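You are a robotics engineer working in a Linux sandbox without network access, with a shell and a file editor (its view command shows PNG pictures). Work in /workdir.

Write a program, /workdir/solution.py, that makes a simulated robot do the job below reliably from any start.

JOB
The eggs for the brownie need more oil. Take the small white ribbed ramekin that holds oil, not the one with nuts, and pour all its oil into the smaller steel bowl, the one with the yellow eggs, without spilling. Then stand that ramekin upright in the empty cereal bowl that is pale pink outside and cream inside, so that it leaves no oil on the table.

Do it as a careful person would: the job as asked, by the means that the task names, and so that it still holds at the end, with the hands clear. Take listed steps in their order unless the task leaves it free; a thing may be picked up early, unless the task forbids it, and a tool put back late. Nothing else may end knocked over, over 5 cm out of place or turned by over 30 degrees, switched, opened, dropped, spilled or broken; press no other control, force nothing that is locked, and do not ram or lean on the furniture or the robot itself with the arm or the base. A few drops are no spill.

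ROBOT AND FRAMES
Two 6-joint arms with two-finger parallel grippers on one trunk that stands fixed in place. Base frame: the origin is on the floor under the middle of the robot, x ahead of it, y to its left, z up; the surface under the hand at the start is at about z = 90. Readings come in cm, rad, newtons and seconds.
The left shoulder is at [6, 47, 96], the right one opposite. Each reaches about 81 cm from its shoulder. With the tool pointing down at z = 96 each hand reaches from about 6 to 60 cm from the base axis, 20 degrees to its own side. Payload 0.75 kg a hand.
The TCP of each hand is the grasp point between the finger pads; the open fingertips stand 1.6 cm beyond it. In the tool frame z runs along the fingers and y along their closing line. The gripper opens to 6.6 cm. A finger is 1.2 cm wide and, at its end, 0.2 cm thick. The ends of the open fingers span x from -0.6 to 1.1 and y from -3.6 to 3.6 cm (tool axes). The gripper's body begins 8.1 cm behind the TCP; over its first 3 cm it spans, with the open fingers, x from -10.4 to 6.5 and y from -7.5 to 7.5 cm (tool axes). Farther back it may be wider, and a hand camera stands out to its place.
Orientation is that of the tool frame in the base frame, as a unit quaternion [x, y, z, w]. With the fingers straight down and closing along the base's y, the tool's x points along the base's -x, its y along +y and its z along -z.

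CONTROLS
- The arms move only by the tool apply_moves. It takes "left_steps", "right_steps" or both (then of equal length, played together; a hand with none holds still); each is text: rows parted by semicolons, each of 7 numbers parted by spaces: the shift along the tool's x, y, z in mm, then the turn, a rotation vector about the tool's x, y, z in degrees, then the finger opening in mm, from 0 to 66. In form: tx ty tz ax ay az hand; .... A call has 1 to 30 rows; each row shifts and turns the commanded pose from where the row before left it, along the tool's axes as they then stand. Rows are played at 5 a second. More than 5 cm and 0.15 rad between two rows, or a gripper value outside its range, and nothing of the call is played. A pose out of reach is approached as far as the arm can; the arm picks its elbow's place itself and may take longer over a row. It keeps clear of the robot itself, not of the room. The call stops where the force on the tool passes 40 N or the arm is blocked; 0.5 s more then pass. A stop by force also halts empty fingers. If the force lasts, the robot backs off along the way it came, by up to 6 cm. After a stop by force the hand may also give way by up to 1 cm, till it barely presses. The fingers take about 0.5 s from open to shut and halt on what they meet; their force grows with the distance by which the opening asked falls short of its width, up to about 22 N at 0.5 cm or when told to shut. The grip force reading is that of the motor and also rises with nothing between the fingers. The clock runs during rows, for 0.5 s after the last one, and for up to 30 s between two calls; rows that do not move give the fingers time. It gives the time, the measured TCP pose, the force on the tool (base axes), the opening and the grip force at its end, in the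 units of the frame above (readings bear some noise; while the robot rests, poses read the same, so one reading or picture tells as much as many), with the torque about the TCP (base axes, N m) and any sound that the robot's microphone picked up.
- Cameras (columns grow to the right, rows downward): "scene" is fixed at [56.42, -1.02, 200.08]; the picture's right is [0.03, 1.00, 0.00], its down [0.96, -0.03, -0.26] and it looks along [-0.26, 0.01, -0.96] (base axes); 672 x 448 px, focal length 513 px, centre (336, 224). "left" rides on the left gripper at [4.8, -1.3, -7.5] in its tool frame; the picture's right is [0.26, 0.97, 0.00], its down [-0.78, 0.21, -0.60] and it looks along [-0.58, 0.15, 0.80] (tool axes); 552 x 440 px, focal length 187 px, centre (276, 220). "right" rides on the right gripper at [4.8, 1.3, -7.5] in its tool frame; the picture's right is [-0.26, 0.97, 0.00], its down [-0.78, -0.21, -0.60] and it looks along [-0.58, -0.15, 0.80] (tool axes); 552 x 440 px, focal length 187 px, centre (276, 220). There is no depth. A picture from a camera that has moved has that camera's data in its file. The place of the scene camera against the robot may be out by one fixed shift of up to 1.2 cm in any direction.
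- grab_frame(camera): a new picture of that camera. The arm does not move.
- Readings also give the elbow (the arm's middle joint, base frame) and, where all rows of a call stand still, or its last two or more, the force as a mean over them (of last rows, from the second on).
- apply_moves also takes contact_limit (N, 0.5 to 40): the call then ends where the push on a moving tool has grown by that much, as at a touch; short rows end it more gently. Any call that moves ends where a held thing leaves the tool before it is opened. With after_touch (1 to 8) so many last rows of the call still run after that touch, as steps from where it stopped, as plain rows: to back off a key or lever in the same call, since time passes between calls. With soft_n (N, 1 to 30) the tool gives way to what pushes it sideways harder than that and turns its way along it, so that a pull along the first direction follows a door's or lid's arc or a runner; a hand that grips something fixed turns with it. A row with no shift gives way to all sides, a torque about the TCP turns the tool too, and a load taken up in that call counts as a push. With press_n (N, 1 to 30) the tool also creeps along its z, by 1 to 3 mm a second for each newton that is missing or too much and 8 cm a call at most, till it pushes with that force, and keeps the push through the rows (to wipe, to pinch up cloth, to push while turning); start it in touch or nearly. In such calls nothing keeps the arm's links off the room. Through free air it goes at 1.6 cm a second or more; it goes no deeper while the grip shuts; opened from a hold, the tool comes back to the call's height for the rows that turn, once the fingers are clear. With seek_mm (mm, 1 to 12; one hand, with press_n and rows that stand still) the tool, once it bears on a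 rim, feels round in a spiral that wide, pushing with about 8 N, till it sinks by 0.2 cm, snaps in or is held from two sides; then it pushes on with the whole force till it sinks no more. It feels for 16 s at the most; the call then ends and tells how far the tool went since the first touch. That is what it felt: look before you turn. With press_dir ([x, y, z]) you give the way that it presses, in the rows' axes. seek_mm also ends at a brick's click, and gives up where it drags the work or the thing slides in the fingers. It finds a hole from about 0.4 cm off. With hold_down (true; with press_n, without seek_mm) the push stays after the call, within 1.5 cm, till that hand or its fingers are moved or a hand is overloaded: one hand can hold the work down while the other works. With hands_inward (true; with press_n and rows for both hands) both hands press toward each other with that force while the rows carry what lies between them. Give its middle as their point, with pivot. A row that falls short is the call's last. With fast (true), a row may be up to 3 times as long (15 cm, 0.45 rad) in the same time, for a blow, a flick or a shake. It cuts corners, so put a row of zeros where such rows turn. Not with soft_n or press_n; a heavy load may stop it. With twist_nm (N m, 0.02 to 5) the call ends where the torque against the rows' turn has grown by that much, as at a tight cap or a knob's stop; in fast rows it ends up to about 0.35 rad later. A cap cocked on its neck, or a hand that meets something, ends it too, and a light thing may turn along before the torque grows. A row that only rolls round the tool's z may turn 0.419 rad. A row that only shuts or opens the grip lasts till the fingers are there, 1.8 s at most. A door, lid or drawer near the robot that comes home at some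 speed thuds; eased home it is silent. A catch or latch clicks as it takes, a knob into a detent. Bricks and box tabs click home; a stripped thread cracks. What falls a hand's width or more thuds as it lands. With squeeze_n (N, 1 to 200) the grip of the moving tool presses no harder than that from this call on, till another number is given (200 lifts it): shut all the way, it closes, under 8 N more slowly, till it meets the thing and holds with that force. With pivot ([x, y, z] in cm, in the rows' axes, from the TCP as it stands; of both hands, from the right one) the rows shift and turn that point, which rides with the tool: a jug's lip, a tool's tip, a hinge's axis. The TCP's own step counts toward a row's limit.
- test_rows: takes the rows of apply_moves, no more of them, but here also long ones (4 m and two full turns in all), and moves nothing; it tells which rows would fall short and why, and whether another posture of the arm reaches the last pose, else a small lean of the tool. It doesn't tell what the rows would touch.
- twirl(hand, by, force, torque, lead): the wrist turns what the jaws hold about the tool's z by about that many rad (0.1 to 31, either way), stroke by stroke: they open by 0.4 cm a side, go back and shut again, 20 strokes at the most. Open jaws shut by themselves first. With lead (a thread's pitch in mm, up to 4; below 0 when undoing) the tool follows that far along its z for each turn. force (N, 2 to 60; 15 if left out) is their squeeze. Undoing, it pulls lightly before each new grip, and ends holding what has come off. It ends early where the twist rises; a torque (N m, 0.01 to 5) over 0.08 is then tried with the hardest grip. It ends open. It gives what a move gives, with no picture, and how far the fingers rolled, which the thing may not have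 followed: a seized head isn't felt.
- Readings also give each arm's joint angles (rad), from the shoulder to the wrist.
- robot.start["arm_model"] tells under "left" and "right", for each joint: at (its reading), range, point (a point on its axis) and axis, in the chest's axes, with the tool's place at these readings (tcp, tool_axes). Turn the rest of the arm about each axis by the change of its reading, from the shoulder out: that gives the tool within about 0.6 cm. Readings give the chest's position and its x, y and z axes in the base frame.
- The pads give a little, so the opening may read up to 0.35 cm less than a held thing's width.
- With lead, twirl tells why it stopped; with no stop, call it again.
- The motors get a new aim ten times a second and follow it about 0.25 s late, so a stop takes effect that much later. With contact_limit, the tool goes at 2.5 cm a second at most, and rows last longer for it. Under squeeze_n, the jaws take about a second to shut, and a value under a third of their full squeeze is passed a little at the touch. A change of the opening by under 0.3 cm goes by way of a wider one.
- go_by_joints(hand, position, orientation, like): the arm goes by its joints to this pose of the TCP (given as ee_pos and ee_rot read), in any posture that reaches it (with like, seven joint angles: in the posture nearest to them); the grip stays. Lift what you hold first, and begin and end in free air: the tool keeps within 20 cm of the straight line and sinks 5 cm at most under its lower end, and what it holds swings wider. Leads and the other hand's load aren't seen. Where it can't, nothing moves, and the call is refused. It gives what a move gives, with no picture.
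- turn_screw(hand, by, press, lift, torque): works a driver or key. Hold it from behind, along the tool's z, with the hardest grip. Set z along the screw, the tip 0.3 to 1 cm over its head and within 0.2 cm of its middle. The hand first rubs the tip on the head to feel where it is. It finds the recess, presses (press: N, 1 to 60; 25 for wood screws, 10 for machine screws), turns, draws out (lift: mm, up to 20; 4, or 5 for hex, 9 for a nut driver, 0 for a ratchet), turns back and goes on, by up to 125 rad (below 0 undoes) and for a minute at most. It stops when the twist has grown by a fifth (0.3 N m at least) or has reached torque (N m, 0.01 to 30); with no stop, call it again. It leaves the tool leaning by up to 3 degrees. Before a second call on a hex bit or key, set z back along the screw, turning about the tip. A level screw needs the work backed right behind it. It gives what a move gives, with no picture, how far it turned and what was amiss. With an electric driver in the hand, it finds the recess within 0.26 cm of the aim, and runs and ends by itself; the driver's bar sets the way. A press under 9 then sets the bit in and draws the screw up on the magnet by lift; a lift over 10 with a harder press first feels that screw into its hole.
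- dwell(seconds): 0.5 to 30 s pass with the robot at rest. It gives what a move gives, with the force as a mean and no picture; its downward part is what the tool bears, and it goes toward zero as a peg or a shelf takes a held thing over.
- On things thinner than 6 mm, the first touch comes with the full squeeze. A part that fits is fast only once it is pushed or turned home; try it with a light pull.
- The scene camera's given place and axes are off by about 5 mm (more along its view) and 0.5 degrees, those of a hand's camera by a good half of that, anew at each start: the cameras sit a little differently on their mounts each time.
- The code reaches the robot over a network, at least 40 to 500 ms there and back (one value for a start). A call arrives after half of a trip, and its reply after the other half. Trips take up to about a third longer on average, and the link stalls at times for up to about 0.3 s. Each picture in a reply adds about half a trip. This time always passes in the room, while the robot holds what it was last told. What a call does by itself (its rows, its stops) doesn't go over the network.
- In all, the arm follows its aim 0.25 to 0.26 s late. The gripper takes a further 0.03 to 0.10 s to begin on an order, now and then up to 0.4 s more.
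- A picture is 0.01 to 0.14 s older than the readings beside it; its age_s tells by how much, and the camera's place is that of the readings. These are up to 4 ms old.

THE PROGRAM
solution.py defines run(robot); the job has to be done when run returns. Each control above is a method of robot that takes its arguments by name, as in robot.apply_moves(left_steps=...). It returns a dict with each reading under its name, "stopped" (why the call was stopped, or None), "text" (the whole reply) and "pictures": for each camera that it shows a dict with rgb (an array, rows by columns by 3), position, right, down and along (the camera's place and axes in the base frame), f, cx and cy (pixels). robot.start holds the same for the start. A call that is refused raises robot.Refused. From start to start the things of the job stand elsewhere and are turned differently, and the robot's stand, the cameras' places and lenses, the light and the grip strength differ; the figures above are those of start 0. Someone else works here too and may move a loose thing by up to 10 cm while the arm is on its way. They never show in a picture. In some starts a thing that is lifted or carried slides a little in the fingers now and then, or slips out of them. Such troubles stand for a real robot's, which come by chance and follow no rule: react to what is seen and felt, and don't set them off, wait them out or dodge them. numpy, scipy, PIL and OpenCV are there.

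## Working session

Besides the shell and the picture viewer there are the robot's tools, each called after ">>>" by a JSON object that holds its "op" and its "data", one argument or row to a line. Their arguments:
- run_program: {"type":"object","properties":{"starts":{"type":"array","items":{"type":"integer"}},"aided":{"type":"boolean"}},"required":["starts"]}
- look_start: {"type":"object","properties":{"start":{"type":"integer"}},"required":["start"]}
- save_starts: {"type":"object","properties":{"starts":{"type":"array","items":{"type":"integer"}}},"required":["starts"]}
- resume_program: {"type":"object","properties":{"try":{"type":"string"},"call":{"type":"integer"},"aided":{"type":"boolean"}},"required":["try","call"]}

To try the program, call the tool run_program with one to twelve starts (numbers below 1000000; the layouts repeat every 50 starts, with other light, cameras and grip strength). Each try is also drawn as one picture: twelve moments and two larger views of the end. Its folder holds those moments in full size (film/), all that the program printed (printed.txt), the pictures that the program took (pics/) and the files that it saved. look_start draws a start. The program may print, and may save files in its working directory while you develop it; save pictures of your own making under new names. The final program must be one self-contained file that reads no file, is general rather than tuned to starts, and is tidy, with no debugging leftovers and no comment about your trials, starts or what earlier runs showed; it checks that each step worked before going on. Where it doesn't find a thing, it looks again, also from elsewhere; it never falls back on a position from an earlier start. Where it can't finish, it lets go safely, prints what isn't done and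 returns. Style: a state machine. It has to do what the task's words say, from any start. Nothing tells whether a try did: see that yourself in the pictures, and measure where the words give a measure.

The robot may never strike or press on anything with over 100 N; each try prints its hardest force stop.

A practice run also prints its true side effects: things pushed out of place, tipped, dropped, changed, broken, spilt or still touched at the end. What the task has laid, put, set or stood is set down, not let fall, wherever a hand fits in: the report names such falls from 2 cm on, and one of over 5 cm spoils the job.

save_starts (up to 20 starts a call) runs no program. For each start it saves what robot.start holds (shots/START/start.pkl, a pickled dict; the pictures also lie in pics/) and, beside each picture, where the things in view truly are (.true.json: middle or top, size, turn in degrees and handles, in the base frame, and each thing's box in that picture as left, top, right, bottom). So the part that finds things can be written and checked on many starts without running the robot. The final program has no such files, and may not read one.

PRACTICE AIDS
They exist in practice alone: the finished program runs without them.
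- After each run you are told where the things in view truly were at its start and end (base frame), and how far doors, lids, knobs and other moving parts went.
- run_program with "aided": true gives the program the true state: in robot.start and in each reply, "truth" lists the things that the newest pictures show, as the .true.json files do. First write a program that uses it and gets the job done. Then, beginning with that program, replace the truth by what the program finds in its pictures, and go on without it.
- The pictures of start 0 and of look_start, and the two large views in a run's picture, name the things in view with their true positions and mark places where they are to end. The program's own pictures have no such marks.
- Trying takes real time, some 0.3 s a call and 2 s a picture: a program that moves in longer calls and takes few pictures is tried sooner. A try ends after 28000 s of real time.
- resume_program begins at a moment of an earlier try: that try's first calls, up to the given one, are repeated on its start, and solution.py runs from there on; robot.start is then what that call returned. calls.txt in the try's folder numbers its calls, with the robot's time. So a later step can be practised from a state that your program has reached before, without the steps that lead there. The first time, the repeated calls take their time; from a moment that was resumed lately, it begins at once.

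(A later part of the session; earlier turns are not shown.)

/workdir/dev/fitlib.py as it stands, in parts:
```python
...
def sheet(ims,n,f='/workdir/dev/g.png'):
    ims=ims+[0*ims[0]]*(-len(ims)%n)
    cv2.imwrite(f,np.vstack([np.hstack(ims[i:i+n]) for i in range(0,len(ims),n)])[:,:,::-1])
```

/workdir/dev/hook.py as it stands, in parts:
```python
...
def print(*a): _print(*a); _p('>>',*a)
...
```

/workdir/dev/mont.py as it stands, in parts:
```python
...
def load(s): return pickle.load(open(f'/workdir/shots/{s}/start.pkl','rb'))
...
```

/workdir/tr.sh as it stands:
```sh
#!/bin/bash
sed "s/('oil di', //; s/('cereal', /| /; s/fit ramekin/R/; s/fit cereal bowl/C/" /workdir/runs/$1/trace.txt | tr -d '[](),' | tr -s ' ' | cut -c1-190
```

```bash
cd /workdir && cat src/c_fit.py src/d_arm.py
```

```text
# ---------------------------------------------------------------- measuring vessels from close by

# A round edge of a vessel: its radius, its height over the rim, how far it is rounded off
# (above 0 toward the middle), from which side of the wall it shows (1 outside, -1 inside,
# 0 both), that wall's flare, and whether it is always darker toward the middle.
Edge = namedtuple("Edge", "radius height rounding face flare darker_within")
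OUTLINES = {
    "ramekin": (
        Edge(4.24, -0.27, 0.27, 0, 0.0, True),     # lip, inner side
        Edge(4.24, -0.27, -0.27, -1, 0.0, False),  # lip, outer side
        Edge(4.45, -0.87, 0.0, 1, 0.0, False),     # collar
        Edge(4.04, -4.60, -0.2, 1, 0.2, False),    # foot
        Edge(4.35, -0.85, 0.0, -1, 0.0, False),    # step inside
    ),
    "cereal bowl": (
        Edge(6.55, -0.15, 0.15, 1, 0.0, False),    # lip, inner side
        Edge(6.55, -0.15, -0.15, -1, 0.3, False),  # lip, outer side
        Edge(3.06, -5.28, 0.0, 0, 0.0, False),     # floor
    ),
}
Sighting = namedtuple("Sighting", "centre axis score")


class Outline:
    """Points on those edges of a vessel that a camera sees, to be matched with its picture."""

    def __init__(self, picture, name, centre, axis):
        self.picture, self.centre, self.frame = picture, centre, swing(UP, axis)
        eye = self.frame.T @ (picture["position"] - centre)
        angles = np.linspace(0, 360, 56, endpoint=False)
        radial = np.array([heading(a) for a in angles])
        tangent = np.cross(UP, radial)
        parts = []
        for edge in OUTLINES[name]:
            points = edge.radius * radial + edge.height * UP
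            sight = unit(eye - points)
            inward = unit(np.cross(sight, tangent)) * np.sign(sight[:, 2:])
            seen = edge.face * np.sum(sight * (radial - edge.flare * UP), axis=1) >= 0
            if edge.face < 1 and edge.height < -0.5:
                at_mouth = points - sight * edge.height / np.maximum(sight[:, 2:], 1e-3)
                seen &= flat_distance(at_mouth, 0 * UP) < 0.95 * OUTLINES[name][0].radius
            signed = np.full(len(angles), edge.darker_within)
            parts.append([a[seen] for a in (points + edge.rounding * inward, tangent, inward, signed)])
        points, tangents, inward, self.signed = (np.concatenate(a) for a in zip(*parts))
        self.points = points @ self.frame.T
        here, ahead, within = (np.array(project(picture, centre + self.points + 0.05 * d @ self.frame.T)).T
                               for d in (0 * inward, tangents, inward))
        normal = unit((ahead - here)[:, ::-1] * [1, -1])
        nu, nv = (normal * np.sign(np.sum(normal * (within - here), axis=1))[:, None]).T
        self.weights = np.where(self.signed[:, None], 1.5 * np.c_[0 * nu, 0 * nu, -nu, -nv],
                                np.c_[nu * nu - nv * nv, 2 * nu * nv, 0 * nu, 0 * nu])
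        self.weights /= np.linalg.norm(self.weights, axis=1).sum() + 1e-9

    def rotations(self, changes):
        return Rotation.from_rotvec(np.radians(changes[:, 3:]) @ self.frame[:, :2].T).as_matrix()

    def scores(self, field, changes):
        """How well the picture bears out each change of pose (shift in cm, tilt in degrees)."""
        points = self.points @ self.rotations(changes).transpose(0, 2, 1)
        u, v = project(self.picture, points + (self.centre + changes[:, :3])[:, None])
        return np.einsum("pnk,nk->p", sample(field, u, v), self.weights)

    def pose(self, change):
        return self.centre + change[:3], self.rotations(change[None])[0] @ self.frame[:, 2]


def measure(picture, name, centre, axis=UP, spread=1.2, tilt_spread=3.0):
    """Fit the vessel's outline to a hand camera's picture, starting from a rough pose."""
    sharp = edge_field(picture["rgb"], 0.8, 0.008)
    fields = [cv2.GaussianBlur(sharp, (0, 0), blur) for blur in (3.0, 1.6, 0.8)]
    random = np.random.default_rng(0)
    prior = np.array([spread] * 3 + [tilt_spread] * 2)
    outline = Outline(picture, name, centre, axis)

    def rate(field, changes):
        return outline.scores(field, changes) - 0.003 * np.sum((changes / prior) ** 2, axis=1)

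    def climb(field, change, scatter):
        cover = np.diag(np.square(scatter * np.array([1, 1, 1, 8, 8])))
        for _ in range(6):
            trials = random.multivariate_normal(change, cover, 160)
            best = trials[np.argsort(-rate(field, trials))[:16]]
            cover = 0.2 * cover + 0.8 * (best - change).T @ (best - change) / len(best)
            change = best.mean(axis=0)
        return change

    seeds = random.normal(size=(8000, 5)) * prior
    seeds = seeds[np.argsort(-rate(fields[0], seeds))[:8]]
    peaks = np.array([climb(fields[2], climb(fields[1], seed, 0.3), 0.12) for seed in seeds])
    outline = Outline(picture, name, *outline.pose(peaks[np.argmax(rate(fields[2], peaks))]))
    change = climb(fields[2], np.zeros(5), 0.1)
    return Sighting(*outline.pose(change), float(outline.scores(sharp, change[None])[0]))


# ---------------------------------------------------------------- moving an arm

class Setback(Exception):
    """A step did not work out."""


class Pose(namedtuple("Pose", "p R")):
    def __matmul__(self, other):
        return Pose(self.p + self.R @ other.p, self.R @ other.R)

    def inverse(self):
        return Pose(-self.R.T @ self.p, self.R.T)

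    def shifted(self, by):
        return Pose(self.p + by, self.R)

    def step_to(self, other):
        """Shift and rotation vector, in this pose's axes, that lead to the other pose."""
        step = self.inverse() @ other
        return step.p, Rotation.from_matrix(step.R).as_rotvec()

    def toward(self, other, share):
        shift, spin = self.step_to(other)
        return self @ Pose(share * shift, Rotation.from_rotvec(share * spin).as_matrix())


class Arm:
    """Follows tool paths, leading each soft joint by as much as friction holds it back."""

    SHOULDER, ELBOW, WRIST = 1, 2, 4
    BENT_ELBOW = 0.95

    def __init__(self, robot, side):
        self.robot, self.side = robot, side
        model = robot.start["arm_model"][side]
        chest = np.array(robot.start["chest position"])
        self.used = [i for i, axis in enumerate(model["axis"]) if any(axis)]
        self.zero = np.array(model["at"])[self.used]
        self.pivots = np.array(model["point"])[self.used] + chest
        self.axes = unit(np.array(model["axis"])[self.used])
        self.tool = Pose(np.array(model["tcp"]) + chest,
                         Rotation.from_matrix(np.array(model["tool_axes"]).T).as_matrix())
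        self.shoulder, elbow, wrist = self.pivots[[self.SHOULDER, self.ELBOW, self.WRIST]]
        self.hand_length = np.linalg.norm(self.tool.p - wrist)
        self.span = np.linalg.norm(elbow - self.shoulder) + np.linalg.norm(wrist - elbow)
        # The lead (rad) that each joint needs to turn backward and forward; learned as it goes.
        self.leads = np.array([[-0.003, -0.034, -0.009, -0.005, -0.011, -0.004],
                               [0.003, 0.002, 0.009, 0.005, 0.0, 0.004]])
        self.read(robot.start)
        self.command = self.pose
        self.opening = min(self.width, 6.6)

    def read(self, reply):
        self.pose = Pose(np.array(reply[f"{self.side}_ee_pos"]),
                         Rotation.from_quat(reply[f"{self.side}_ee_rot"]).as_matrix())
        self.joints = np.array(reply[f"{self.side}_joint angles"])[self.used]
        self.width = reply[f"{self.side}_gripper_width"]

    def forward(self, joints):
        """The tool's pose and its Jacobian, with turns weighted by the hand's length."""
        link, axes, pivots = Pose(np.zeros(3), np.eye(3)), [], []
        turns = Rotation.from_rotvec(self.axes * (joints - self.zero)[:, None]).as_matrix()
        for R, axis, pivot in zip(turns, self.axes, self.pivots):
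            axes.append(link.R @ axis)
            pivots.append(link.p + link.R @ pivot)
            link = link @ Pose(pivot - R @ pivot, R)
        tool, axes = link @ self.tool, np.array(axes)
        return tool, np.hstack([np.cross(axes, tool.p - pivots), self.hand_length * axes]).T

    def solve(self, pose, joints):
        for _ in range(40):
            tool, jacobian = self.forward(joints)
            error = np.r_[pose.p - tool.p, self.hand_length * tool.R @ tool.step_to(pose)[1]]
            if np.linalg.norm(error) < 0.002:
                break
            step = np.linalg.solve(jacobian.T @ jacobian + 0.3 * np.eye(6), jacobian.T @ error)
            joints = joints + step * min(1.0, 0.2 / np.abs(step).max())
        if np.linalg.norm(error) > 0.1:
            raise Setback("a pose is out of reach")
        return joints

    def wrist_offset(self, pose):
        return pose.p - self.hand_length * pose.R[:, 2] - self.shoulder

    def stretch(self, pose):
        return np.linalg.norm(self.wrist_offset(pose))

    def at_stretch(self, pose, stretch):
        """The pose slid level toward or from the shoulder till the wrist is that far from it."""
        offset = self.wrist_offset(pose)
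        level = offset * [1, 1, 0]
        return pose.shifted(unit(level) * np.sqrt(stretch ** 2 - offset[2] ** 2) - level)

    def within(self, pose, slack):
        """The pose, drawn in where it would leave the arm less than that short of straight."""
        return self.at_stretch(pose, min(self.stretch(pose), self.span - slack))

    def bearing(self, point):
        return np.degrees(np.arctan2(*(point - self.shoulder)[1::-1]))

    def play(self, aims):
        """Send one row for each aim of the tool."""
        rows = []
        for aim in aims:
            shift, spin = self.command.step_to(aim)
            rows.append(" ".join(f"{v:.3f}" for v in (*10 * shift, *np.degrees(spin), 10 * self.opening)))
            self.command = aim
        reply = self.robot.apply_moves(**{f"{self.side}_steps": "; ".join(rows)})
        self.read(reply)
        if reply["stopped"] or "out of reach" in reply["text"]:
            self.command = self.pose
            raise Setback(reply["stopped"] or "a move fell short")

    def move(self, *poses, speed=12.0, spin=30.0, learn=True):
        """Pass through the poses at up to that many cm and degrees a second, easing in and out."""
        path, times, last = [self.joints], [0.0], self.pose
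        for pose in poses:
            length, angle = (np.linalg.norm(part) for part in last.step_to(pose))
            count = int(max(length / 1.5, angle / 0.08)) + 1
            for i in range(1, count + 1):
                path.append(self.solve(last.toward(pose, i / count), path[-1]))
                times.append(times[-1] + max(length / speed, np.degrees(angle) / spin, 1e-3) / count)
            last = pose
        path = np.array(path)
        bounds = np.linspace(0, times[-1], int(times[-1] / 4.8) + 2)
        for begin, end in zip(bounds, bounds[1:]):
            count = int(np.ceil(5 * (end - begin))) + 3
            pace = np.minimum(np.minimum(np.arange(1, count + 1), np.arange(count, 0, -1)), 4)
            moments = begin + (end - begin) * np.r_[0, np.cumsum(pace)] / pace.sum()
            self.track(np.array([np.interp(moments, times, joint) for joint in path.T]).T, learn)

    def track(self, path, learn):
        steps = np.diff(path, axis=0)
        ways = np.sign(steps) * (np.abs(steps) > 0.03 * np.abs(steps).max(axis=1, keepdims=True))
        aims = path[1:] + self.leads.mean(axis=0) + ways * np.diff(self.leads, axis=0) / 2
        self.play([self.forward(joints)[0] for joints in (*aims, aims[-1])])
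        if learn:
            steady = np.all(ways[-3:] == ways[-1], axis=0) & (ways[-1] * (self.joints - path[0]) > 0.01)
            for joint in np.flatnonzero(steady):
                row = int(ways[-1, joint] > 0)
                miss = aims[-1, joint] - self.joints[joint] - self.leads[row, joint]
                self.leads[row, joint] += 0.7 * np.clip(miss, -0.02, 0.02)

    def settle(self, pose, tolerance, speed=4.0):
        """Go to the pose, and make up for what the readings show to be left."""
        for _ in range(3):
            self.move(pose, speed=speed)
            if np.linalg.norm(self.pose.p - pose.p) < tolerance:
                return

    def bend(self):
        """Leave a stretched posture upward, shoulder first and elbow second.

        With the arm nearly straight, the friction of both at once would read as a collision.
        """
        missing = self.BENT_ELBOW - self.joints[self.ELBOW]
        if missing < 0.04:
            return
        R = self.pose.R
        for joint, by in ((self.SHOULDER, -0.55 * missing), (self.ELBOW, missing)):
            swept = (self.forward(self.joints + np.eye(6)[joint] * by * share)[0]
                     for share in np.linspace(0.08, 1, 12))
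            self.move(*(Pose(s.p + self.hand_length * (R[:, 2] - s.R[:, 2]), R) for s in swept), speed=8.0)

    def grip(self, opening, steps=1):
        for self.opening in np.linspace(self.opening, opening, steps + 1)[1:]:
            self.play([self.command] * 2)

    def park(self):
        """Go to this arm's own side, high over the table and out of the scene camera's way."""
        home = Pose(self.shoulder + [24.0, 0.0, 22.0], np.diag([-1.0, 1.0, -1.0]))
        if np.linalg.norm(self.pose.p - home.p) > 6.0:
            self.bend()
            self.move(home, speed=15.0)
```

```bash
cd /workdir && cat src/e_job.py dev/hook.py dev/lib.py dev/fitlib.py dev/show.py; ls runs dev
```

```text
# ---------------------------------------------------------------- the job

LEAN = 35.0
# The tool in the ramekin's frame, whose origin is the middle of the rim and whose z is its axis.
PINCH = Pose(np.array([0.0, 4.15, -0.6]), turn([0, 1, 0], -LEAN) @ np.diag([-1.0, 1.0, -1.0]))
ASTRIDE = 2.6
CARRY_Z = TABLE_Z + 17.0
SEAT_DEPTH = 0.8

def upright(centre, bearing, axis=UP):
    return Pose(centre, swing(UP, axis) @ turn(UP, bearing))


class Pour:
    """The tool's path for a pour. The wrist keeps its distance, so that the elbow stays still."""

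    TILTS = (0.0, 20.0, 40.0, 60.0, 80.0, 100.0, 125.0)
    FIRST_FLOW = 2
    # At each tilt: the spout's height over the bowl's rim, how far short of the bowl's middle
    # it is, and its bearing on the ramekin's rim.
    HEIGHTS = (7.5, 6.7, 5.0, 4.0, 3.5, 3.5, 4.5)
    SHORT_BY = (3.0, 3.0, 3.0, 1.5, 1.0, 1.0, 1.0)
    SPOUTS = (-135.0, -135.0, -135.0, -118.0, -102.0, -90.0, -75.0)

    def __init__(self, arm, bowl, hold):
        self.arm, self.bowl, self.hold = arm, bowl, hold
        yaws = np.arange(15.0, -45.0, -1.0)
        needs = np.array([[arm.stretch(self.ideal(tilt, yaw)) for yaw in yaws] for tilt in self.TILTS])
        first = needs[:self.FIRST_FLOW] = needs[self.FIRST_FLOW]
        self.stretch = min(np.clip(arm.span - 3.5, first.min(), first[0]), arm.span - 0.8)
        self.yaws = yaws[np.argmin(np.maximum(needs, self.stretch), axis=1)]

    def ideal(self, tilt, yaw):
        height, short_by, spout = (np.interp(tilt, self.TILTS, values)
                                   for values in (self.HEIGHTS, self.SHORT_BY, self.SPOUTS))
        bearing = self.arm.bearing(self.bowl)
        R = turn(UP, bearing + yaw) @ turn(np.cross(UP, heading(spout)), tilt)
        place = self.bowl + turn(UP, bearing) @ [-short_by, 1.0, height]
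        return Pose(place - VESSELS["ramekin"].radius * R @ heading(spout), R) @ self.hold

    def at(self, tilt):
        return self.arm.at_stretch(self.ideal(tilt, np.interp(tilt, self.TILTS, self.yaws)), self.stretch)

    def between(self, begin, end):
        return [self.at(tilt) for tilt in np.linspace(begin, end, int(abs(end - begin) / 4) + 2)[1:]]


class Job:
    """A state machine: each state does one step, checks it, and returns the next state."""

    def __init__(self, robot):
        self.robot = robot
        self.arm, self.idle_arm = Arm(robot, SIDE), Arm(robot, "left")
        self.places = {}
        self.offset = np.zeros(3)
        self.hold = PINCH

    def look(self, camera):
        return self.robot.grab_frame(camera=camera)["pictures"][camera]

    def survey(self):
        self.idle_arm.park()
        self.arm.park()
        picture = self.look("scene")
        for name in VESSELS:
            centre = find(picture, name)
            if centre is not None:
                self.places[name] = centre
        return self.approach

    def approach(self):
        centre = self.places["ramekin"]
        self.bearing = self.arm.bearing(centre)
        view = (upright(centre, self.bearing) @ PINCH).shifted(8.0 * UP - 2.0 * heading(self.bearing))
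        self.arm.move(self.arm.within(view.shifted(7 * UP), 4.0), view)
        seen = measure(self.look(SIDE), "ramekin", centre)
        self.arm.settle((upright(seen.centre, self.bearing) @ PINCH).shifted(4.2 * UP), 0.4)
        seen = measure(self.look(SIDE), "ramekin", seen.centre, spread=0.6)
        self.offset = seen.centre - centre
        self.ramekin = upright(seen.centre, self.bearing, seen.axis)
        return self.grasp

    def grasp(self):
        self.arm.grip(ASTRIDE)
        self.arm.settle(self.ramekin @ PINCH, 0.3)
        measure(self.look(SIDE), "ramekin", self.ramekin.p, spread=0.5)
        self.arm.grip(0.0, steps=3)
        self.check_hold()
        return self.lift

    def check_hold(self, picture=None):
        ramekin = self.arm.pose @ self.hold.inverse()
        seen = measure(picture or self.look(SIDE), "ramekin", ramekin.p, ramekin.R[:, 2], 0.5, 5.0)
        self.hold = Pose(seen.centre, swing(ramekin.R[:, 2], seen.axis) @ ramekin.R).inverse() @ self.arm.pose

    def lift(self):
        self.arm.leads += LOAD
        self.arm.move(self.arm.pose.shifted(2.0 * UP), speed=3.0)
        self.check_hold()
        high = upright(np.r_[self.ramekin.p[:2], CARRY_Z + self.offset[2]], self.bearing)
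        self.arm.move(self.arm.within(high @ self.hold, 4.0), speed=6.0)
        self.check_hold()
        return self.carry

    def carry(self):
        self.plan = Pour(self.arm, self.places["egg bowl"] + self.offset, self.hold)
        self.arm.move(self.plan.at(0.0), speed=7.0)
        self.check_hold()
        return self.pour

    def pour(self):
        for a, b, spin in ((0, 30, 15), (30, 65, 10), (65, 100, 10), (100, 122, 10)):
            self.arm.move(*self.plan.between(a, b), speed=6.0, spin=spin)
            self.check_hold()
        self.robot.dwell(seconds=4.0)
        self.look(SIDE)
        self.arm.move(*self.plan.between(122, 0), speed=8.0, spin=28.0)
        self.check_hold()
        return self.aim

    def aim(self):
        self.arm.bend()
        bowl = self.places["cereal bowl"] + self.offset
        bearing = self.arm.bearing(bowl)
        beside = bowl - 5.0 * heading(bearing) - 9.0 * heading(bearing + 90) + 11.0 * UP
        self.arm.move(self.arm.within(upright(beside, bearing) @ self.hold, 4.0), speed=9.0)
        picture = self.look(SIDE)
        self.check_hold(picture)
        seen = measure(picture, "cereal bowl", bowl)
        self.seat = upright(seen.centre - SEAT_DEPTH * UP, bearing, seen.axis)
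        return self.set_down

    def set_down(self):
        self.arm.move((self.seat @ self.hold).shifted(7.5 * UP), speed=7.0)
        picture = self.look(SIDE)
        self.check_hold(picture)
        measure(picture, "cereal bowl", self.seat.p + SEAT_DEPTH * UP, spread=0.5)
        for z in (3.0, 1.0, 0.5, 0.0, -0.5, -1.0):
            self.arm.move((self.seat @ self.hold).shifted(z * UP), speed=3.0, learn=z > 2)
            self.look(SIDE)
        return self.release

    def release(self):
        self.arm.grip(1.4, steps=2)
        self.arm.leads -= LOAD
        self.look(SIDE)
        self.arm.move(self.arm.pose.shifted(5.0 * UP), speed=3.0, learn=False)
        self.look(SIDE)
        self.arm.move(self.arm.within(self.arm.pose.shifted(6.0 * UP), 2.0))
        self.arm.park()
        self.look("scene")


LOAD = np.array([0.0, -0.008, -0.003, 0.0, -0.003, 0.0])


def run(robot):
    job = Job(robot)
    state, n = job.survey, 0
    while state:
        try:
            state = state()
        except Setback as e:
            print(e); n += 1
            if n > 2 or "held" not in str(e): return
            job.look(SIDE); job.arm.leads -= LOAD; job.hold = PINCH; job.arm.grip(6.6)
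            state = job.survey


# ======== development hook
import pickle as _pk
np.set_printoptions(precision=2, suppress=True, linewidth=200)
_LOG=[]; _OUT=[]; _run=run; _measure=measure; _move=Arm.move; _last={}
def _p(*a): _OUT.append(' '.join(str(x) for x in a))
class _Rob:
    def __init__(s,r): s._r=r; s.start=r.start; s.Refused=r.Refused; s.n=0
    def __getattr__(s,k):
        f=getattr(s._r,k)
        def g(**kw):
            r=f(**kw); s.n+=1; _LOG.append((k,kw,r)); _last['n']=s.n
            if 't' in r: _last['r']=r
            if r['stopped'] or 'sound' in r['text'] or 'out of reach' in r['text']: _p('!!',s.n,[l for l in r['text'].split('\n') if not l.startswith(('left_','right_','chest','right joints'))])
            if k=='grab_frame':
                _p('  pic',s.n,kw['camera'],[(t['name'][:6],t['centre'],t['tilt']) for t in r.get('truth',[]) if t['name'] in ('oil dish','cereal bowl')])
            return r
        return g
def measure(picture,name,centre,*a,**k):
    s=_measure(picture,name,centre,*a,**k); r=_last['r']
    P=Pose(np.array(r['right_ee_pos']),Rotation.from_quat(r['right_ee_rot']).as_matrix())@PINCH.inverse()
    _LOG.append(('measure',(picture,name,centre,a,k),tuple(s)))
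    _p('    fit',name,s.centre,'d',s.centre-centre,'ax',np.degrees(s.axis[:2]).round(1),'sc %.2f'%s.score,*(('inhand',P.R.T@(s.centre-P.p),np.degrees(P.R.T@s.axis)[:2].round(1)) if np.linalg.norm(s.centre-P.p)<3 else ()))
    return s
def _mv(self,*poses,**k):
    try: return _move(self,*poses,**k)
    finally:
        r=_last.get('r') or self.robot.start
        _p(' mv',_last.get('n'),self.side[0],'t',r['t'],poses[-1].p.round(1),'err',self.pose.p-poses[-1].p,'F',np.round(r[self.side+'_force']),'w',self.width,'el %.2f'%self.joints[2],'lead',(1000*self.leads[:,1:3].T).round().astype(int).ravel())
Arm.move=_mv
def _wrap(n,f):
    def g(self,*a,**k): _p('==',n); return f(self,*a,**k)
    g.__name__=n; return g
for _n in ('survey','approach','grasp','lift','carry','pour','aim','set_down','release','verify','recover','give_up'):
    if hasattr(Job,_n): setattr(Job,_n,_wrap(_n,getattr(Job,_n)))
_print=print
def print(*a): _print(*a); _p('>>',*a)
def run(robot):
    try: _run(_Rob(robot))
    finally:
        _pk.dump(_LOG,open('log.pkl','wb')); open('trace.txt','w').write('\n'.join(_OUT)+'\n')
import glob,pickle,json,os,sys,time
for _f in sorted(glob.glob('/workdir/src/[a-y]*.py')): exec(compile(open(_f).read(),_f,'exec'))
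np.set_printoptions(precision=2, suppress=True, linewidth=170)
def shot(s):
    return pickle.load(open(f'/workdir/shots/{s}/start.pkl','rb')), {t['name']:t for t in json.load(open(f'/workdir/shots/{s}/pics/000_scene.true.json'))['things']}
TN={'ramekin':'oil dish','egg bowl':'small mixing bowl','cereal bowl':'pink bowl','large bowl':'large mixing bowl','cake tin':'cake tin'}
from lib import *
def draw(p,name,s,size=400):
    o=Outline(p,name,s.centre,s.axis); u,v=project(p,o.points+s.centre)
    cu,cv=(u.max()+u.min())/2,(v.max()+v.min())/2; h=max(np.ptp(u),np.ptp(v))*0.58; k=size/2/h
    M=np.array([[k,0,size/2-k*cu],[0,k,size/2-k*cv]])
    im=cv2.warpAffine(p['rgb'],M,(size,size),flags=cv2.INTER_CUBIC)
    for a,b in zip(u,v): cv2.circle(im,(int(16*(k*a+M[0,2])),int(16*(k*b+M[1,2]))),18,(255,0,0),-1,cv2.LINE_AA,4)
    cv2.putText(im,'%.2f'%s.score,(3,14),0,.5,(255,255,0),1)
    return im
def sheet(ims,n,f='/workdir/dev/g.png'):
    ims=ims+[0*ims[0]]*(-len(ims)%n)
    cv2.imwrite(f,np.vstack([np.hstack(ims[i:i+n]) for i in range(0,len(ims),n)])[:,:,::-1])
from fitlib import *
L=pickle.load(open('/workdir/runs/'+sys.argv[1]+'/log.pkl','rb'))
ims=[draw(a[0],a[1],Sighting(*s),330) for k,a,s in L if k=='measure']
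if len(sys.argv)>2: ims=[ims[int(i)] for i in sys.argv[2:]]
sheet(ims,min(5,len(ims)))
dev:
an.py
ba.py
base.py
c.png
crop.py
e1.py
e2.py
e3.py
fitlib.py
fits.pkl
g.png
grid.py
hook.py
kin.py
lib.py
m0.png
m1.png
mont.py
ov.py
reach.py
show.py
t2.py
t_find.py
t_fit.py
t_pour.py
tab.py

runs:
002_start4
003_start14
004_start14
007_start14
007_start3
007_start4
008_start14
009_start0
009_start14
009_start3
009_start5
```

```bash
cd /workdir && ./tr.sh 009_start0; ls runs/009_start0 runs/009_start0/pics; cat dev/ba.py; cd dev; python3 show.py 009_start0
```

```text
== survey
 pic 1 scene 30.8 9.0 92.3 0
== approach
 mv 3 r t 9.4 27.2 9.1 102. err 0.09 -0.27 -0.51 F 1. 2. 6. w 6.61 el 1.19 lead -34 1 -7 9
 pic 4 right 30.8 9.0 92.3 0 | 51.8 -7.0 93.1 0
 R 31.13 7.84 94.66 d -0.67 -1.36 0.06 ax 1.1 0.6 sc 0.87
 mv 5 r t 12.7 27.4 9.6 98.3 err 0.15 -0.39 -0.73 F 1. 2. 5. w 6.61 el 1.25 lead -34 -2 -7 3
 mv 6 r t 14.7 27.4 9.6 98.3 err 0.28 -0.16 -0.33 F -1. -3. -8. w 6.61 el 1.25 lead -34 -2 -7 3
 mv 7 r t 16.5 27.4 9.6 98.3 err 0.3 -0.12 -0.2 F 6. 13. 0. w 6.61 el 1.24 lead -34 -2 -7 3
 pic 8 right 30.8 9.0 92.3 0 | 51.8 -7.0 93.1 0
 R 31.33 7.89 94.61 d 0.2 0.06 -0.05 ax 1.4 0.3 sc 0.83
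== grasp
 mv 10 r t 21.3 27.5 9.6 94.1 err 0.11 -0.09 -0.15 F -1. 2. 6. w 2.59 el 1.30 lead -34 -4 -7 4
 pic 11 right 30.8 9.0 92.3 0 | 51.8 -7.0 93.1 0
 R 31.55 8.07 94.55 d 0.22 0.18 -0.06 ax 1. 0.3 sc 0.59 inhand 0.27 0. 0.04 -0.4 -0.4
 pic 15 right 30.6 8.4 92.3 0 | 51.8 -7.0 93.1 0
 R 31.4 7.48 94.61 d -0.12 -0.23 0.38 ax 1.8 -0.2 sc 0.57 inhand -0.27 0.02 0.38 -0.6 -1. 
== lift
 mv 16 r t 28.9 27.8 9.5 95.7 err -0.02 -0.08 -1.01 F 1. 3. -11. w 0.61 el 1.27 lead -42 -12 -10 1
 pic 17 right 30.6 8.3 93.3 1 | 51.8 -7.0 93.1 0
 R 31.41 7.39 95.57 d 0.03 -0.01 -0.03 ax 2.3 1.1 sc 0.56 inhand -0.26 -0.02 0.35 -0.4 -0.9
 mv 18 r t 33.1 27.7 9.9 106. err 0.14 0.11 -0.84 F -3. -11. -9. w 0.61 el 0.97 lead -42 -12 -11 1
 pic 19 right 30.9 9.0 103.9 2 | 51.8 -7.0 93.1 0
 R 31.43 8.05 106.14 d -0.04 0.04 -0.03 ax 0.4 0.7 sc 0.57 inhand -0.24 0.04 0.32 -0.3 -1. 
== carry
 mv 20 r t 36.9 37.3 9.4 106.1 err -0.22 0.05 0.14 F -15. -27. -14. w 0.61 el 0.62 lead -42 -5 -24 1
 pic 21 right 40.0 8.0 105.0 2 | 51.8 -7.0 93.1 0
 R 40.37 6.99 107.24 d -0.01 -0.03 -0. ax 0.1 -0.6 sc 0.58 inhand -0.27 0.03 0.32 -0.4 -1.2
== pour
 mv 22 r t 41.1 40.7 15.5 108.4 err -0.01 0.1 -0.25 F -10. -14. -4. w 0.61 el 0.59 lead -42 -11 -24 1
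 pic 23 right 43.2 15.0 105.7 30 | 51.8 -7.0 93.1 0
 R 44.04 13.11 107.32 d 0.07 0.06 -0.12 ax 6.4 -27.1 sc 0.54 inhand -0.23 -0.04 0.2 0.4 -0.6
 mv 24 r t 47.5 43.8 15.8 110.6 err 0.33 -0.04 0.42 F -1. -1. 2. w 0.61 el 0.58 lead -42 -14 -24 1
 pic 25 right 45.3 16.7 106.7 63 | 51.8 -7.0 93.1 0
 R 46.66 14.38 107.79 d 0.04 0.01 -0.1 ax 25.1 -44.8 sc 0.52 inhand -0.24 -0.14 0.16 0.7 -0.1
 mv 26 r t 54.2 47.9 12.6 111.7 err -0.02 -0.09 0.9 F -9. -8. 1. w 0.6 el 0.57 lead -42 -15 -24 1
 pic 27 right 46.2 14.9 108.1 97 | 51.8 -7.0 93.1 0
 R 47.85 12.51 108.1 d 0.06 0.18 -0.18 ax 32.5 -46.5 sc 0.48 inhand -0.09 -0.34 0.08 -1. 0.7
 mv 28 r t 59.3 50.6 10.7 111.7 err 0.05 -0.16 1.33 F 1. 1. 4. w 0.6 el 0.57 lead -42 -16 -24 1
 pic 29 right 47.5 13.6 109.5 119 | 51.8 -7.0 93.1 0
 R 49.08 11.1 109.05 d 0.22 -0.27 0.17 ax 28.8 -39.9 sc 0.59 inhand -0.13 -0.01 0.3 0.6 0.5
 pic 31 right 47.5 13.6 109.2 119 | 51.8 -7.0 93.1 0
 mv 33 r t 73.6 37.3 9.4 106.1 err -0.44 0.08 0.23 F 11. 19. 1. w 0.6 el 0.59 lead -57 -16 -24 1
 pic 34 right 39.8 8.1 105.1 2 | 51.8 -7.0 93.1 0
 R 40.6 7.06 107.01 d 0.3 -0.1 -0.28 ax -1.2 1.7 sc 0.60 inhand -0.05 -0.32 0.02 0.3 1.4
== aim
 mv 35 r t 77.4 33.9 3.8 116.3 err -0.34 0.03 0.43 F 7. 10. -3. w 0.6 el 0.56 lead -59 -16 -24 1
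 mv 36 r t 80.4 35.2 6.6 106.4 err -0.35 0.15 0.22 F 8. 18. 6. w 0.6 el 0.93 lead -59 -16 -24 1
 mv 37 r t 85.2 51.5 -14.5 106.6 err -0.18 0.4 1.35 F -14. -8. -7. w 0.6 el 1.27 lead -59 -16 -24 1
 pic 38 right 53.7 -16.7 106.5 5 | 51.8 -7.0 93.1 0
 R 54.16 -17.62 108.37 d 0.01 -0.01 -0.02 ax -0.5 -1.8 sc 0.52 inhand -0.05 -0.34 -0. 0.6 1.2
 C 51.68 -7.61 95.75 d -0.66 0.3 -0.36 ax 2. -1.5 sc 0.63
== set_down
 mv 39 r t 89.4 48.8 -4.1 102.1 err 0.15 0.11 1.35 F -15. -16. -8. w 0.6 el 1.12 lead -59 -7 -14 1
 pic 40 right 51.1 -6.4 102.0 6 | 51.8 -7.0 93.1 0
 R 51.81 -7.51 103.75 d 0.02 0.01 -0.02 ax 1.1 -2.8 sc 0.53 inhand -0.03 -0.34 -0.02 0.7 1.1
 C 51.88 -7.6 95.51 d 0.21 0.02 -0.24 ax 4. 2.1 sc 0.42
 mv 41 r t 93.8 48.8 -4.1 97.7 err 0.03 0.04 0.25 F 1. 2. 5. w 0.6 el 1.25 lead -59 -5 -14 3
 pic 42 right 51.0 -6.5 96.3 4 | 51.8 -7.0 93.1 0
 mv 43 r t 96.6 48.8 -4.1 95.7 err 0.2 -0.14 0.49 F 3. 2. 6. w 0.6 el 1.30 lead -59 -5 -14 3
 pic 44 right 51.1 -6.6 94.6 5 | 51.7 -6.9 93.1 0
 mv 45 r t 98.9 48.8 -4.1 95.2 err 0.32 -0.18 0.73 F 4. 1. 8. w 0.6 el 1.31 lead -59 -5 -14 3
 pic 46 right 51.2 -6.6 94.4 5 | 51.6 -6.9 93.2 2
 mv 47 r t 101.5 48.8 -4.1 94.7 err 0.39 -0.2 1.04 F 4. 1. 9. w 0.6 el 1.31 lead -59 -5 -14 3
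 pic 48 right 51.3 -6.6 94.2 5 | 51.5 -6.9 93.2 4
 mv 49 r t 104.0 48.8 -4.1 94.2 err 0.54 -0.08 1.41 F 5. 3. 11. w 0.6 el 1.32 lead -59 -5 -14 3
 pic 50 right 51.5 -6.5 94.2 5 | 51.5 -6.8 93.2 3
 mv 51 r t 106.8 48.8 -4.1 93.7 err 0.65 -0.12 1.83 F 5. 1. 12. w 0.6 el 1.32 lead -59 -5 -14 3
 pic 52 right 51.6 -6.6 94.1 5 | 51.5 -6.8 93.1 1
== release
 pic 55 right 50.9 -6.3 94.5 11 | 50.9 -6.7 93.5 10
 mv 56 r t 113.4 49. -4.1 99.4 err 0.22 -0.05 0.78 F 1. 1. -8. w 1.38 el 1.21 lead -51 3 -11 6
 pic 57 right 50.9 -6.3 94.0 7 | 50.8 -6.6 93.1 0
 mv 58 r t 116.0 49.2 -4.1 106.2 err 0.05 0.12 0.05 F -16. -16. -9. w 1.38 el 1.02 lead -51 3 -11 6
 mv 59 r t 121.2 30. -47. 118. err -0.77 0.25 1.14 F 2. 2. -9. w 1.38 el 1.48 lead -37 3 -11 6
 pic 60 scene 50.9 -6.3 94.0 7
runs/009_start0:
calls.txt
film
film.png
log.pkl
pics
printed.txt
solution.py
trace.txt

runs/009_start0/pics:
000_left.json
000_left.png
000_right.json
000_right.png
000_scene.json
000_scene.png
001_scene.json
001_scene.png
005_right.json
005_right.png
010_right.json
010_right.png
014_right.json
014_right.png
018_right.json
018_right.png
021_right.json
021_right.png
023_right.json
023_right.png
026_right.json
026_right.png
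028_right.json
028_right.png
031_right.json
031_right.png
034_right.json
034_right.png
037_right.json
037_right.png
040_right.json
040_right.png
044_right.json
044_right.png
049_right.json
049_right.png
052_right.json
052_right.png
055_right.json
055_right.png
057_right.json
057_right.png
060_right.json
060_right.png
062_right.json
062_right.png
064_right.json
064_right.png
067_right.json
067_right.png
070_right.json
070_right.png
073_right.json
073_right.png
077_scene.json
077_scene.png
from fitlib import *
from scipy.optimize import least_squares
F=pickle.load(open('fits.pkl','rb'))
def cv(pts,k,ox,oy,x0,y0): a=np.array(pts,float); return np.c_[x0+(a[:,0]-ox+.5)/k-.5,y0+(a[:,1]-oy+.5)/k-.5]
O=[(5,(3.5,0,0,80,10),dict(foot=[(190,102),(250,58),(320,44),(400,57),(480,95),(545,150),(590,203)],collar=[(130,213),(190,185),(250,174),(320,172),(400,184),(480,213),(560,263),(620,322)],inner=[(200,267),(260,254),(320,252),(400,263),(480,291),(550,335),(600,382)],outer=[(120,535),(200,597),(280,633),(360,655),(440,661),(490,657),(590,622),(650,562),(677,490)],step=[(370,620),(420,630),(480,635),(530,629)])),
(7,(2.4,0,0,40,40),dict(foot=[(160,117),(200,75),(260,50),(310,46),(380,52),(450,78),(510,120),(550,167)],collar=[(85,305),(130,275),(200,247),(270,233),(330,231),(400,238),(470,256),(540,285),(590,322)],inner=[(200,324),(270,313),(340,311),(420,316),(490,329),(540,346)],outer=[(72,405),(110,440),(160,463),(230,485),(510,475),(560,455),(600,425)],step=[(160,430),(210,445),(280,460)])),
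(10,(2.4,696,0,40,40),dict(foot=[(885,90),(930,58),(995,47),(1060,56),(1130,85),(1190,130),(1235,190)],collar=[(800,235),(860,211),(950,202),(1040,212),(1120,236),(1200,275)],inner=[(880,279),(940,274),(1020,279),(1100,294),(1170,318)],outer=[(760,355),(800,398),(860,428),(930,451),(1010,468)],step=[(870,385),(920,410),(980,430),(1030,441)])),
(17,(2.4,0,552,40,40),dict(foot=[(150,660),(200,620),(280,600),(350,608),(420,635),(490,680),(540,735)],collar=[(95,795),(150,768),(240,756),(330,761),(420,787)],inner=[(180,832),(250,828),(330,835),(400,851),(470,877)],outer=[(65,920),(110,960),(170,990),(240,1012),(315,1024)],floor=[(220,840),(270,878),(330,897),(400,906),(470,900)])),
(19,(2.4,696,552,40,40),dict(outer=[(775,893),(820,935),(890,968),(960,988),(1050,1002)],inner=[(890,803),(960,796),(1040,801),(1120,820),(1190,855)],collar=[(850,744),(960,727),(1060,737),(1150,770),(1220,820)],floor=[(920,815),(960,850),(1020,872),(1100,884),(1170,878)]))]
A=np.radians(np.arange(0,360,1.)); rad=np.c_[np.cos(A),np.sin(A),0*A]; tan=np.cross(UP,rad)
def dist(p,c,a,e,pts):
    Fm=swing(UP,a); eye=Fm.T@(p['position']-c); P=e[0]*rad+e[1]*UP
    P=P+e[2]*unit(np.cross(unit(eye-P),tan)); U=np.array(project(p,c+P@Fm.T)).T
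    i=np.argmin(np.linalg.norm(pts[:,None]-U,axis=2),1); t=unit(U[(i+1)%360]-U[i-1]); d=pts-U[i]
    return d[:,0]*t[:,1]-d[:,1]*t[:,0]
def prof(x): return dict(inner=(x[0],-x[1],x[1]),outer=(x[0],-x[1],-x[1]),collar=(4.45,x[2],0),foot=(x[3],x[4],-.2),step=(x[5],x[6],0),floor=(x[7],x[8],0))
x0=np.array([4.17,.22,-.9,3.8,-4.4,3.95,-.8,3.5,-4.])
def pose(k,y): s=F[k][2]; return s.centre+y[:3],unit(s.axis+swing(UP,s.axis)[:,:2]@y[3:])
def res(x):
    E=prof(x); r=[(x[:9]-x0)*[1,1,1,1,4,5,1,1,1]]
    for j,(k,c,d) in enumerate(O):
        for n,pts in d.items(): r.append(dist(F[k][0],*pose(k,x[9+5*j:14+5*j]),E[n],cv(pts,*c)))
    return np.concatenate(r)
s=least_squares(res,np.r_[x0,np.zeros(25)],diff_step=None,loss='soft_l1'); print({k:np.round(v,2).tolist() for k,v in prof(s.x).items()},s.fun.std())
for j,(k,c,d) in enumerate(O): c,a=pose(k,s.x[9+5*j:14+5*j]); print(c,np.degrees(a[:2]))
for j,pts in ((0,[(160,320),(200,410),(270,485),(350,527),(440,543),(530,527),(600,478)]),(1,[(230,350),(300,381),(370,392),(430,389)])):
    k,c,d=O[j]; print('oil',least_squares(lambda e:dist(F[k][0],*pose(k,s.x[9+5*j:14+5*j]),(*e,0),cv(pts,*c)),[3.6,-2.7]).x)
B=dict(inner=[(870,305),(920,235),(1000,170),(1100,127),(1200,113),(1300,131),(1380,172)],outer=[(1464,320),(1440,440),(1390,515),(1300,585),(1200,628),(1085,645),(980,625),(890,565)],floor=[(992,320),(1020,243),(1070,203),(1120,194),(1190,222),(1230,300),(1205,375),(1150,422),(1095,434),(1025,402)])
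def res(x):
    E=dict(inner=(6.55,-.15,.15),outer=(6.55,-.15,-.15),floor=(x[0],x[1],0))
    return np.concatenate([dist(F[1][0],*pose(1,x[2:]),E[n],cv(p,3.5,770,0,180,10)) for n,p in B.items()])
s=least_squares(res,[3,-5.3,0,0,0,0,0]); c,a=pose(1,s.x[2:]); print(s.x[:2],c,np.degrees(a[:2]),s.fun.std())
```

View /workdir/dev/g.png

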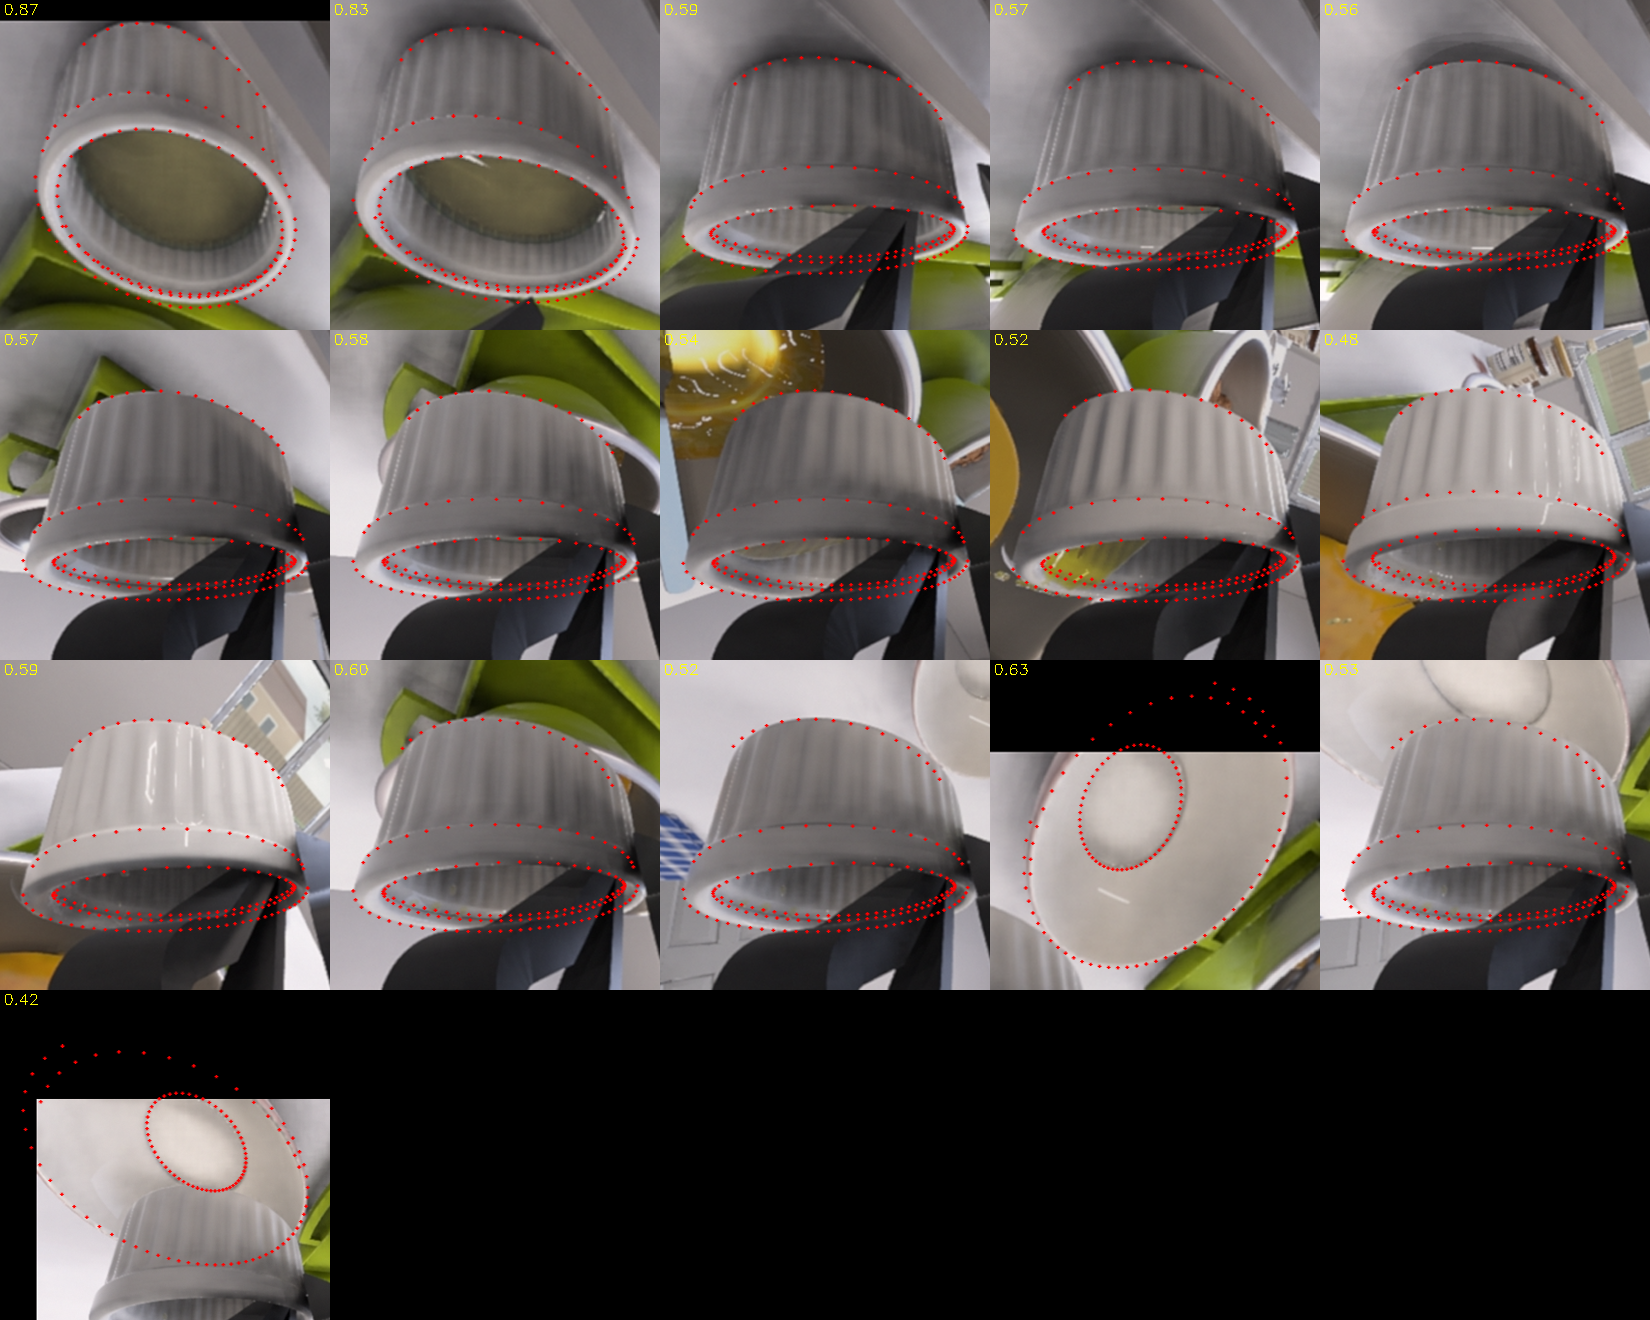

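```bash
cd /workdir/dev && python3 - <<'E'
from fitlib import *
ims=[]
for run in ('009_start0','009_start3','009_start14'):
    L=pickle.load(open(f'/workdir/runs/{run}/log.pkl','rb'))
    for k,a,s in L:
        if k=='grab_frame': r=s
        if k=='measure' and a[1]=='cereal bowl':
            ims.append(a[0]['rgb']); 
    print([t for t in r['truth'] if t['name'] in ('oil dish','cereal bowl','pink bowl')])
print([(t['name'],t['size']) for t in r['truth']])
sheet([ims[i] for i in (0,2,4,1,3,5)],3)
E
```

```text
[{'name': 'oil dish', 'centre': [50.9, -6.3, 94.0], 'size': [9.0, 8.8, 4.6], 'yaw': -40.0, 'tilt': 7, 'foot_top_z': [91.1, 97.0]}, {'name': 'pink bowl', 'top': [50.8, -6.6, 90.7], 'size': [4.9, 4.9], 'yaw': 95.0}]
[{'name': 'oil dish', 'centre': [60.3, -11.4, 94.1], 'size': [9.0, 8.8, 4.6], 'yaw': 62.0, 'tilt': 7, 'foot_top_z': [91.2, 96.9]}, {'name': 'pink bowl', 'top': [60.1, -11.7, 90.7], 'size': [4.9, 4.9], 'yaw': 86.0}]
[{'name': 'oil dish', 'centre': [53.2, -13.3, 94.0], 'size': [9.0, 8.8, 4.6], 'yaw': 58.0, 'tilt': 4, 'foot_top_z': [91.4, 96.7]}, {'name': 'pink bowl', 'top': [53.1, -13.4, 90.7], 'size': [4.9, 4.9], 'yaw': 165.0}, {'name': 'cereal bowl', 'centre': [53.1, -13.4, 93.1], 'size': [13.5, 13.3, 6.1], 'yaw': 165.0, 'tilt': 0, 'foot_top_z': [90.0, 96.1]}]Traceback (most recent call last):
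  File "<stdin>", line 10, in <module>
KeyError: 'size'
```

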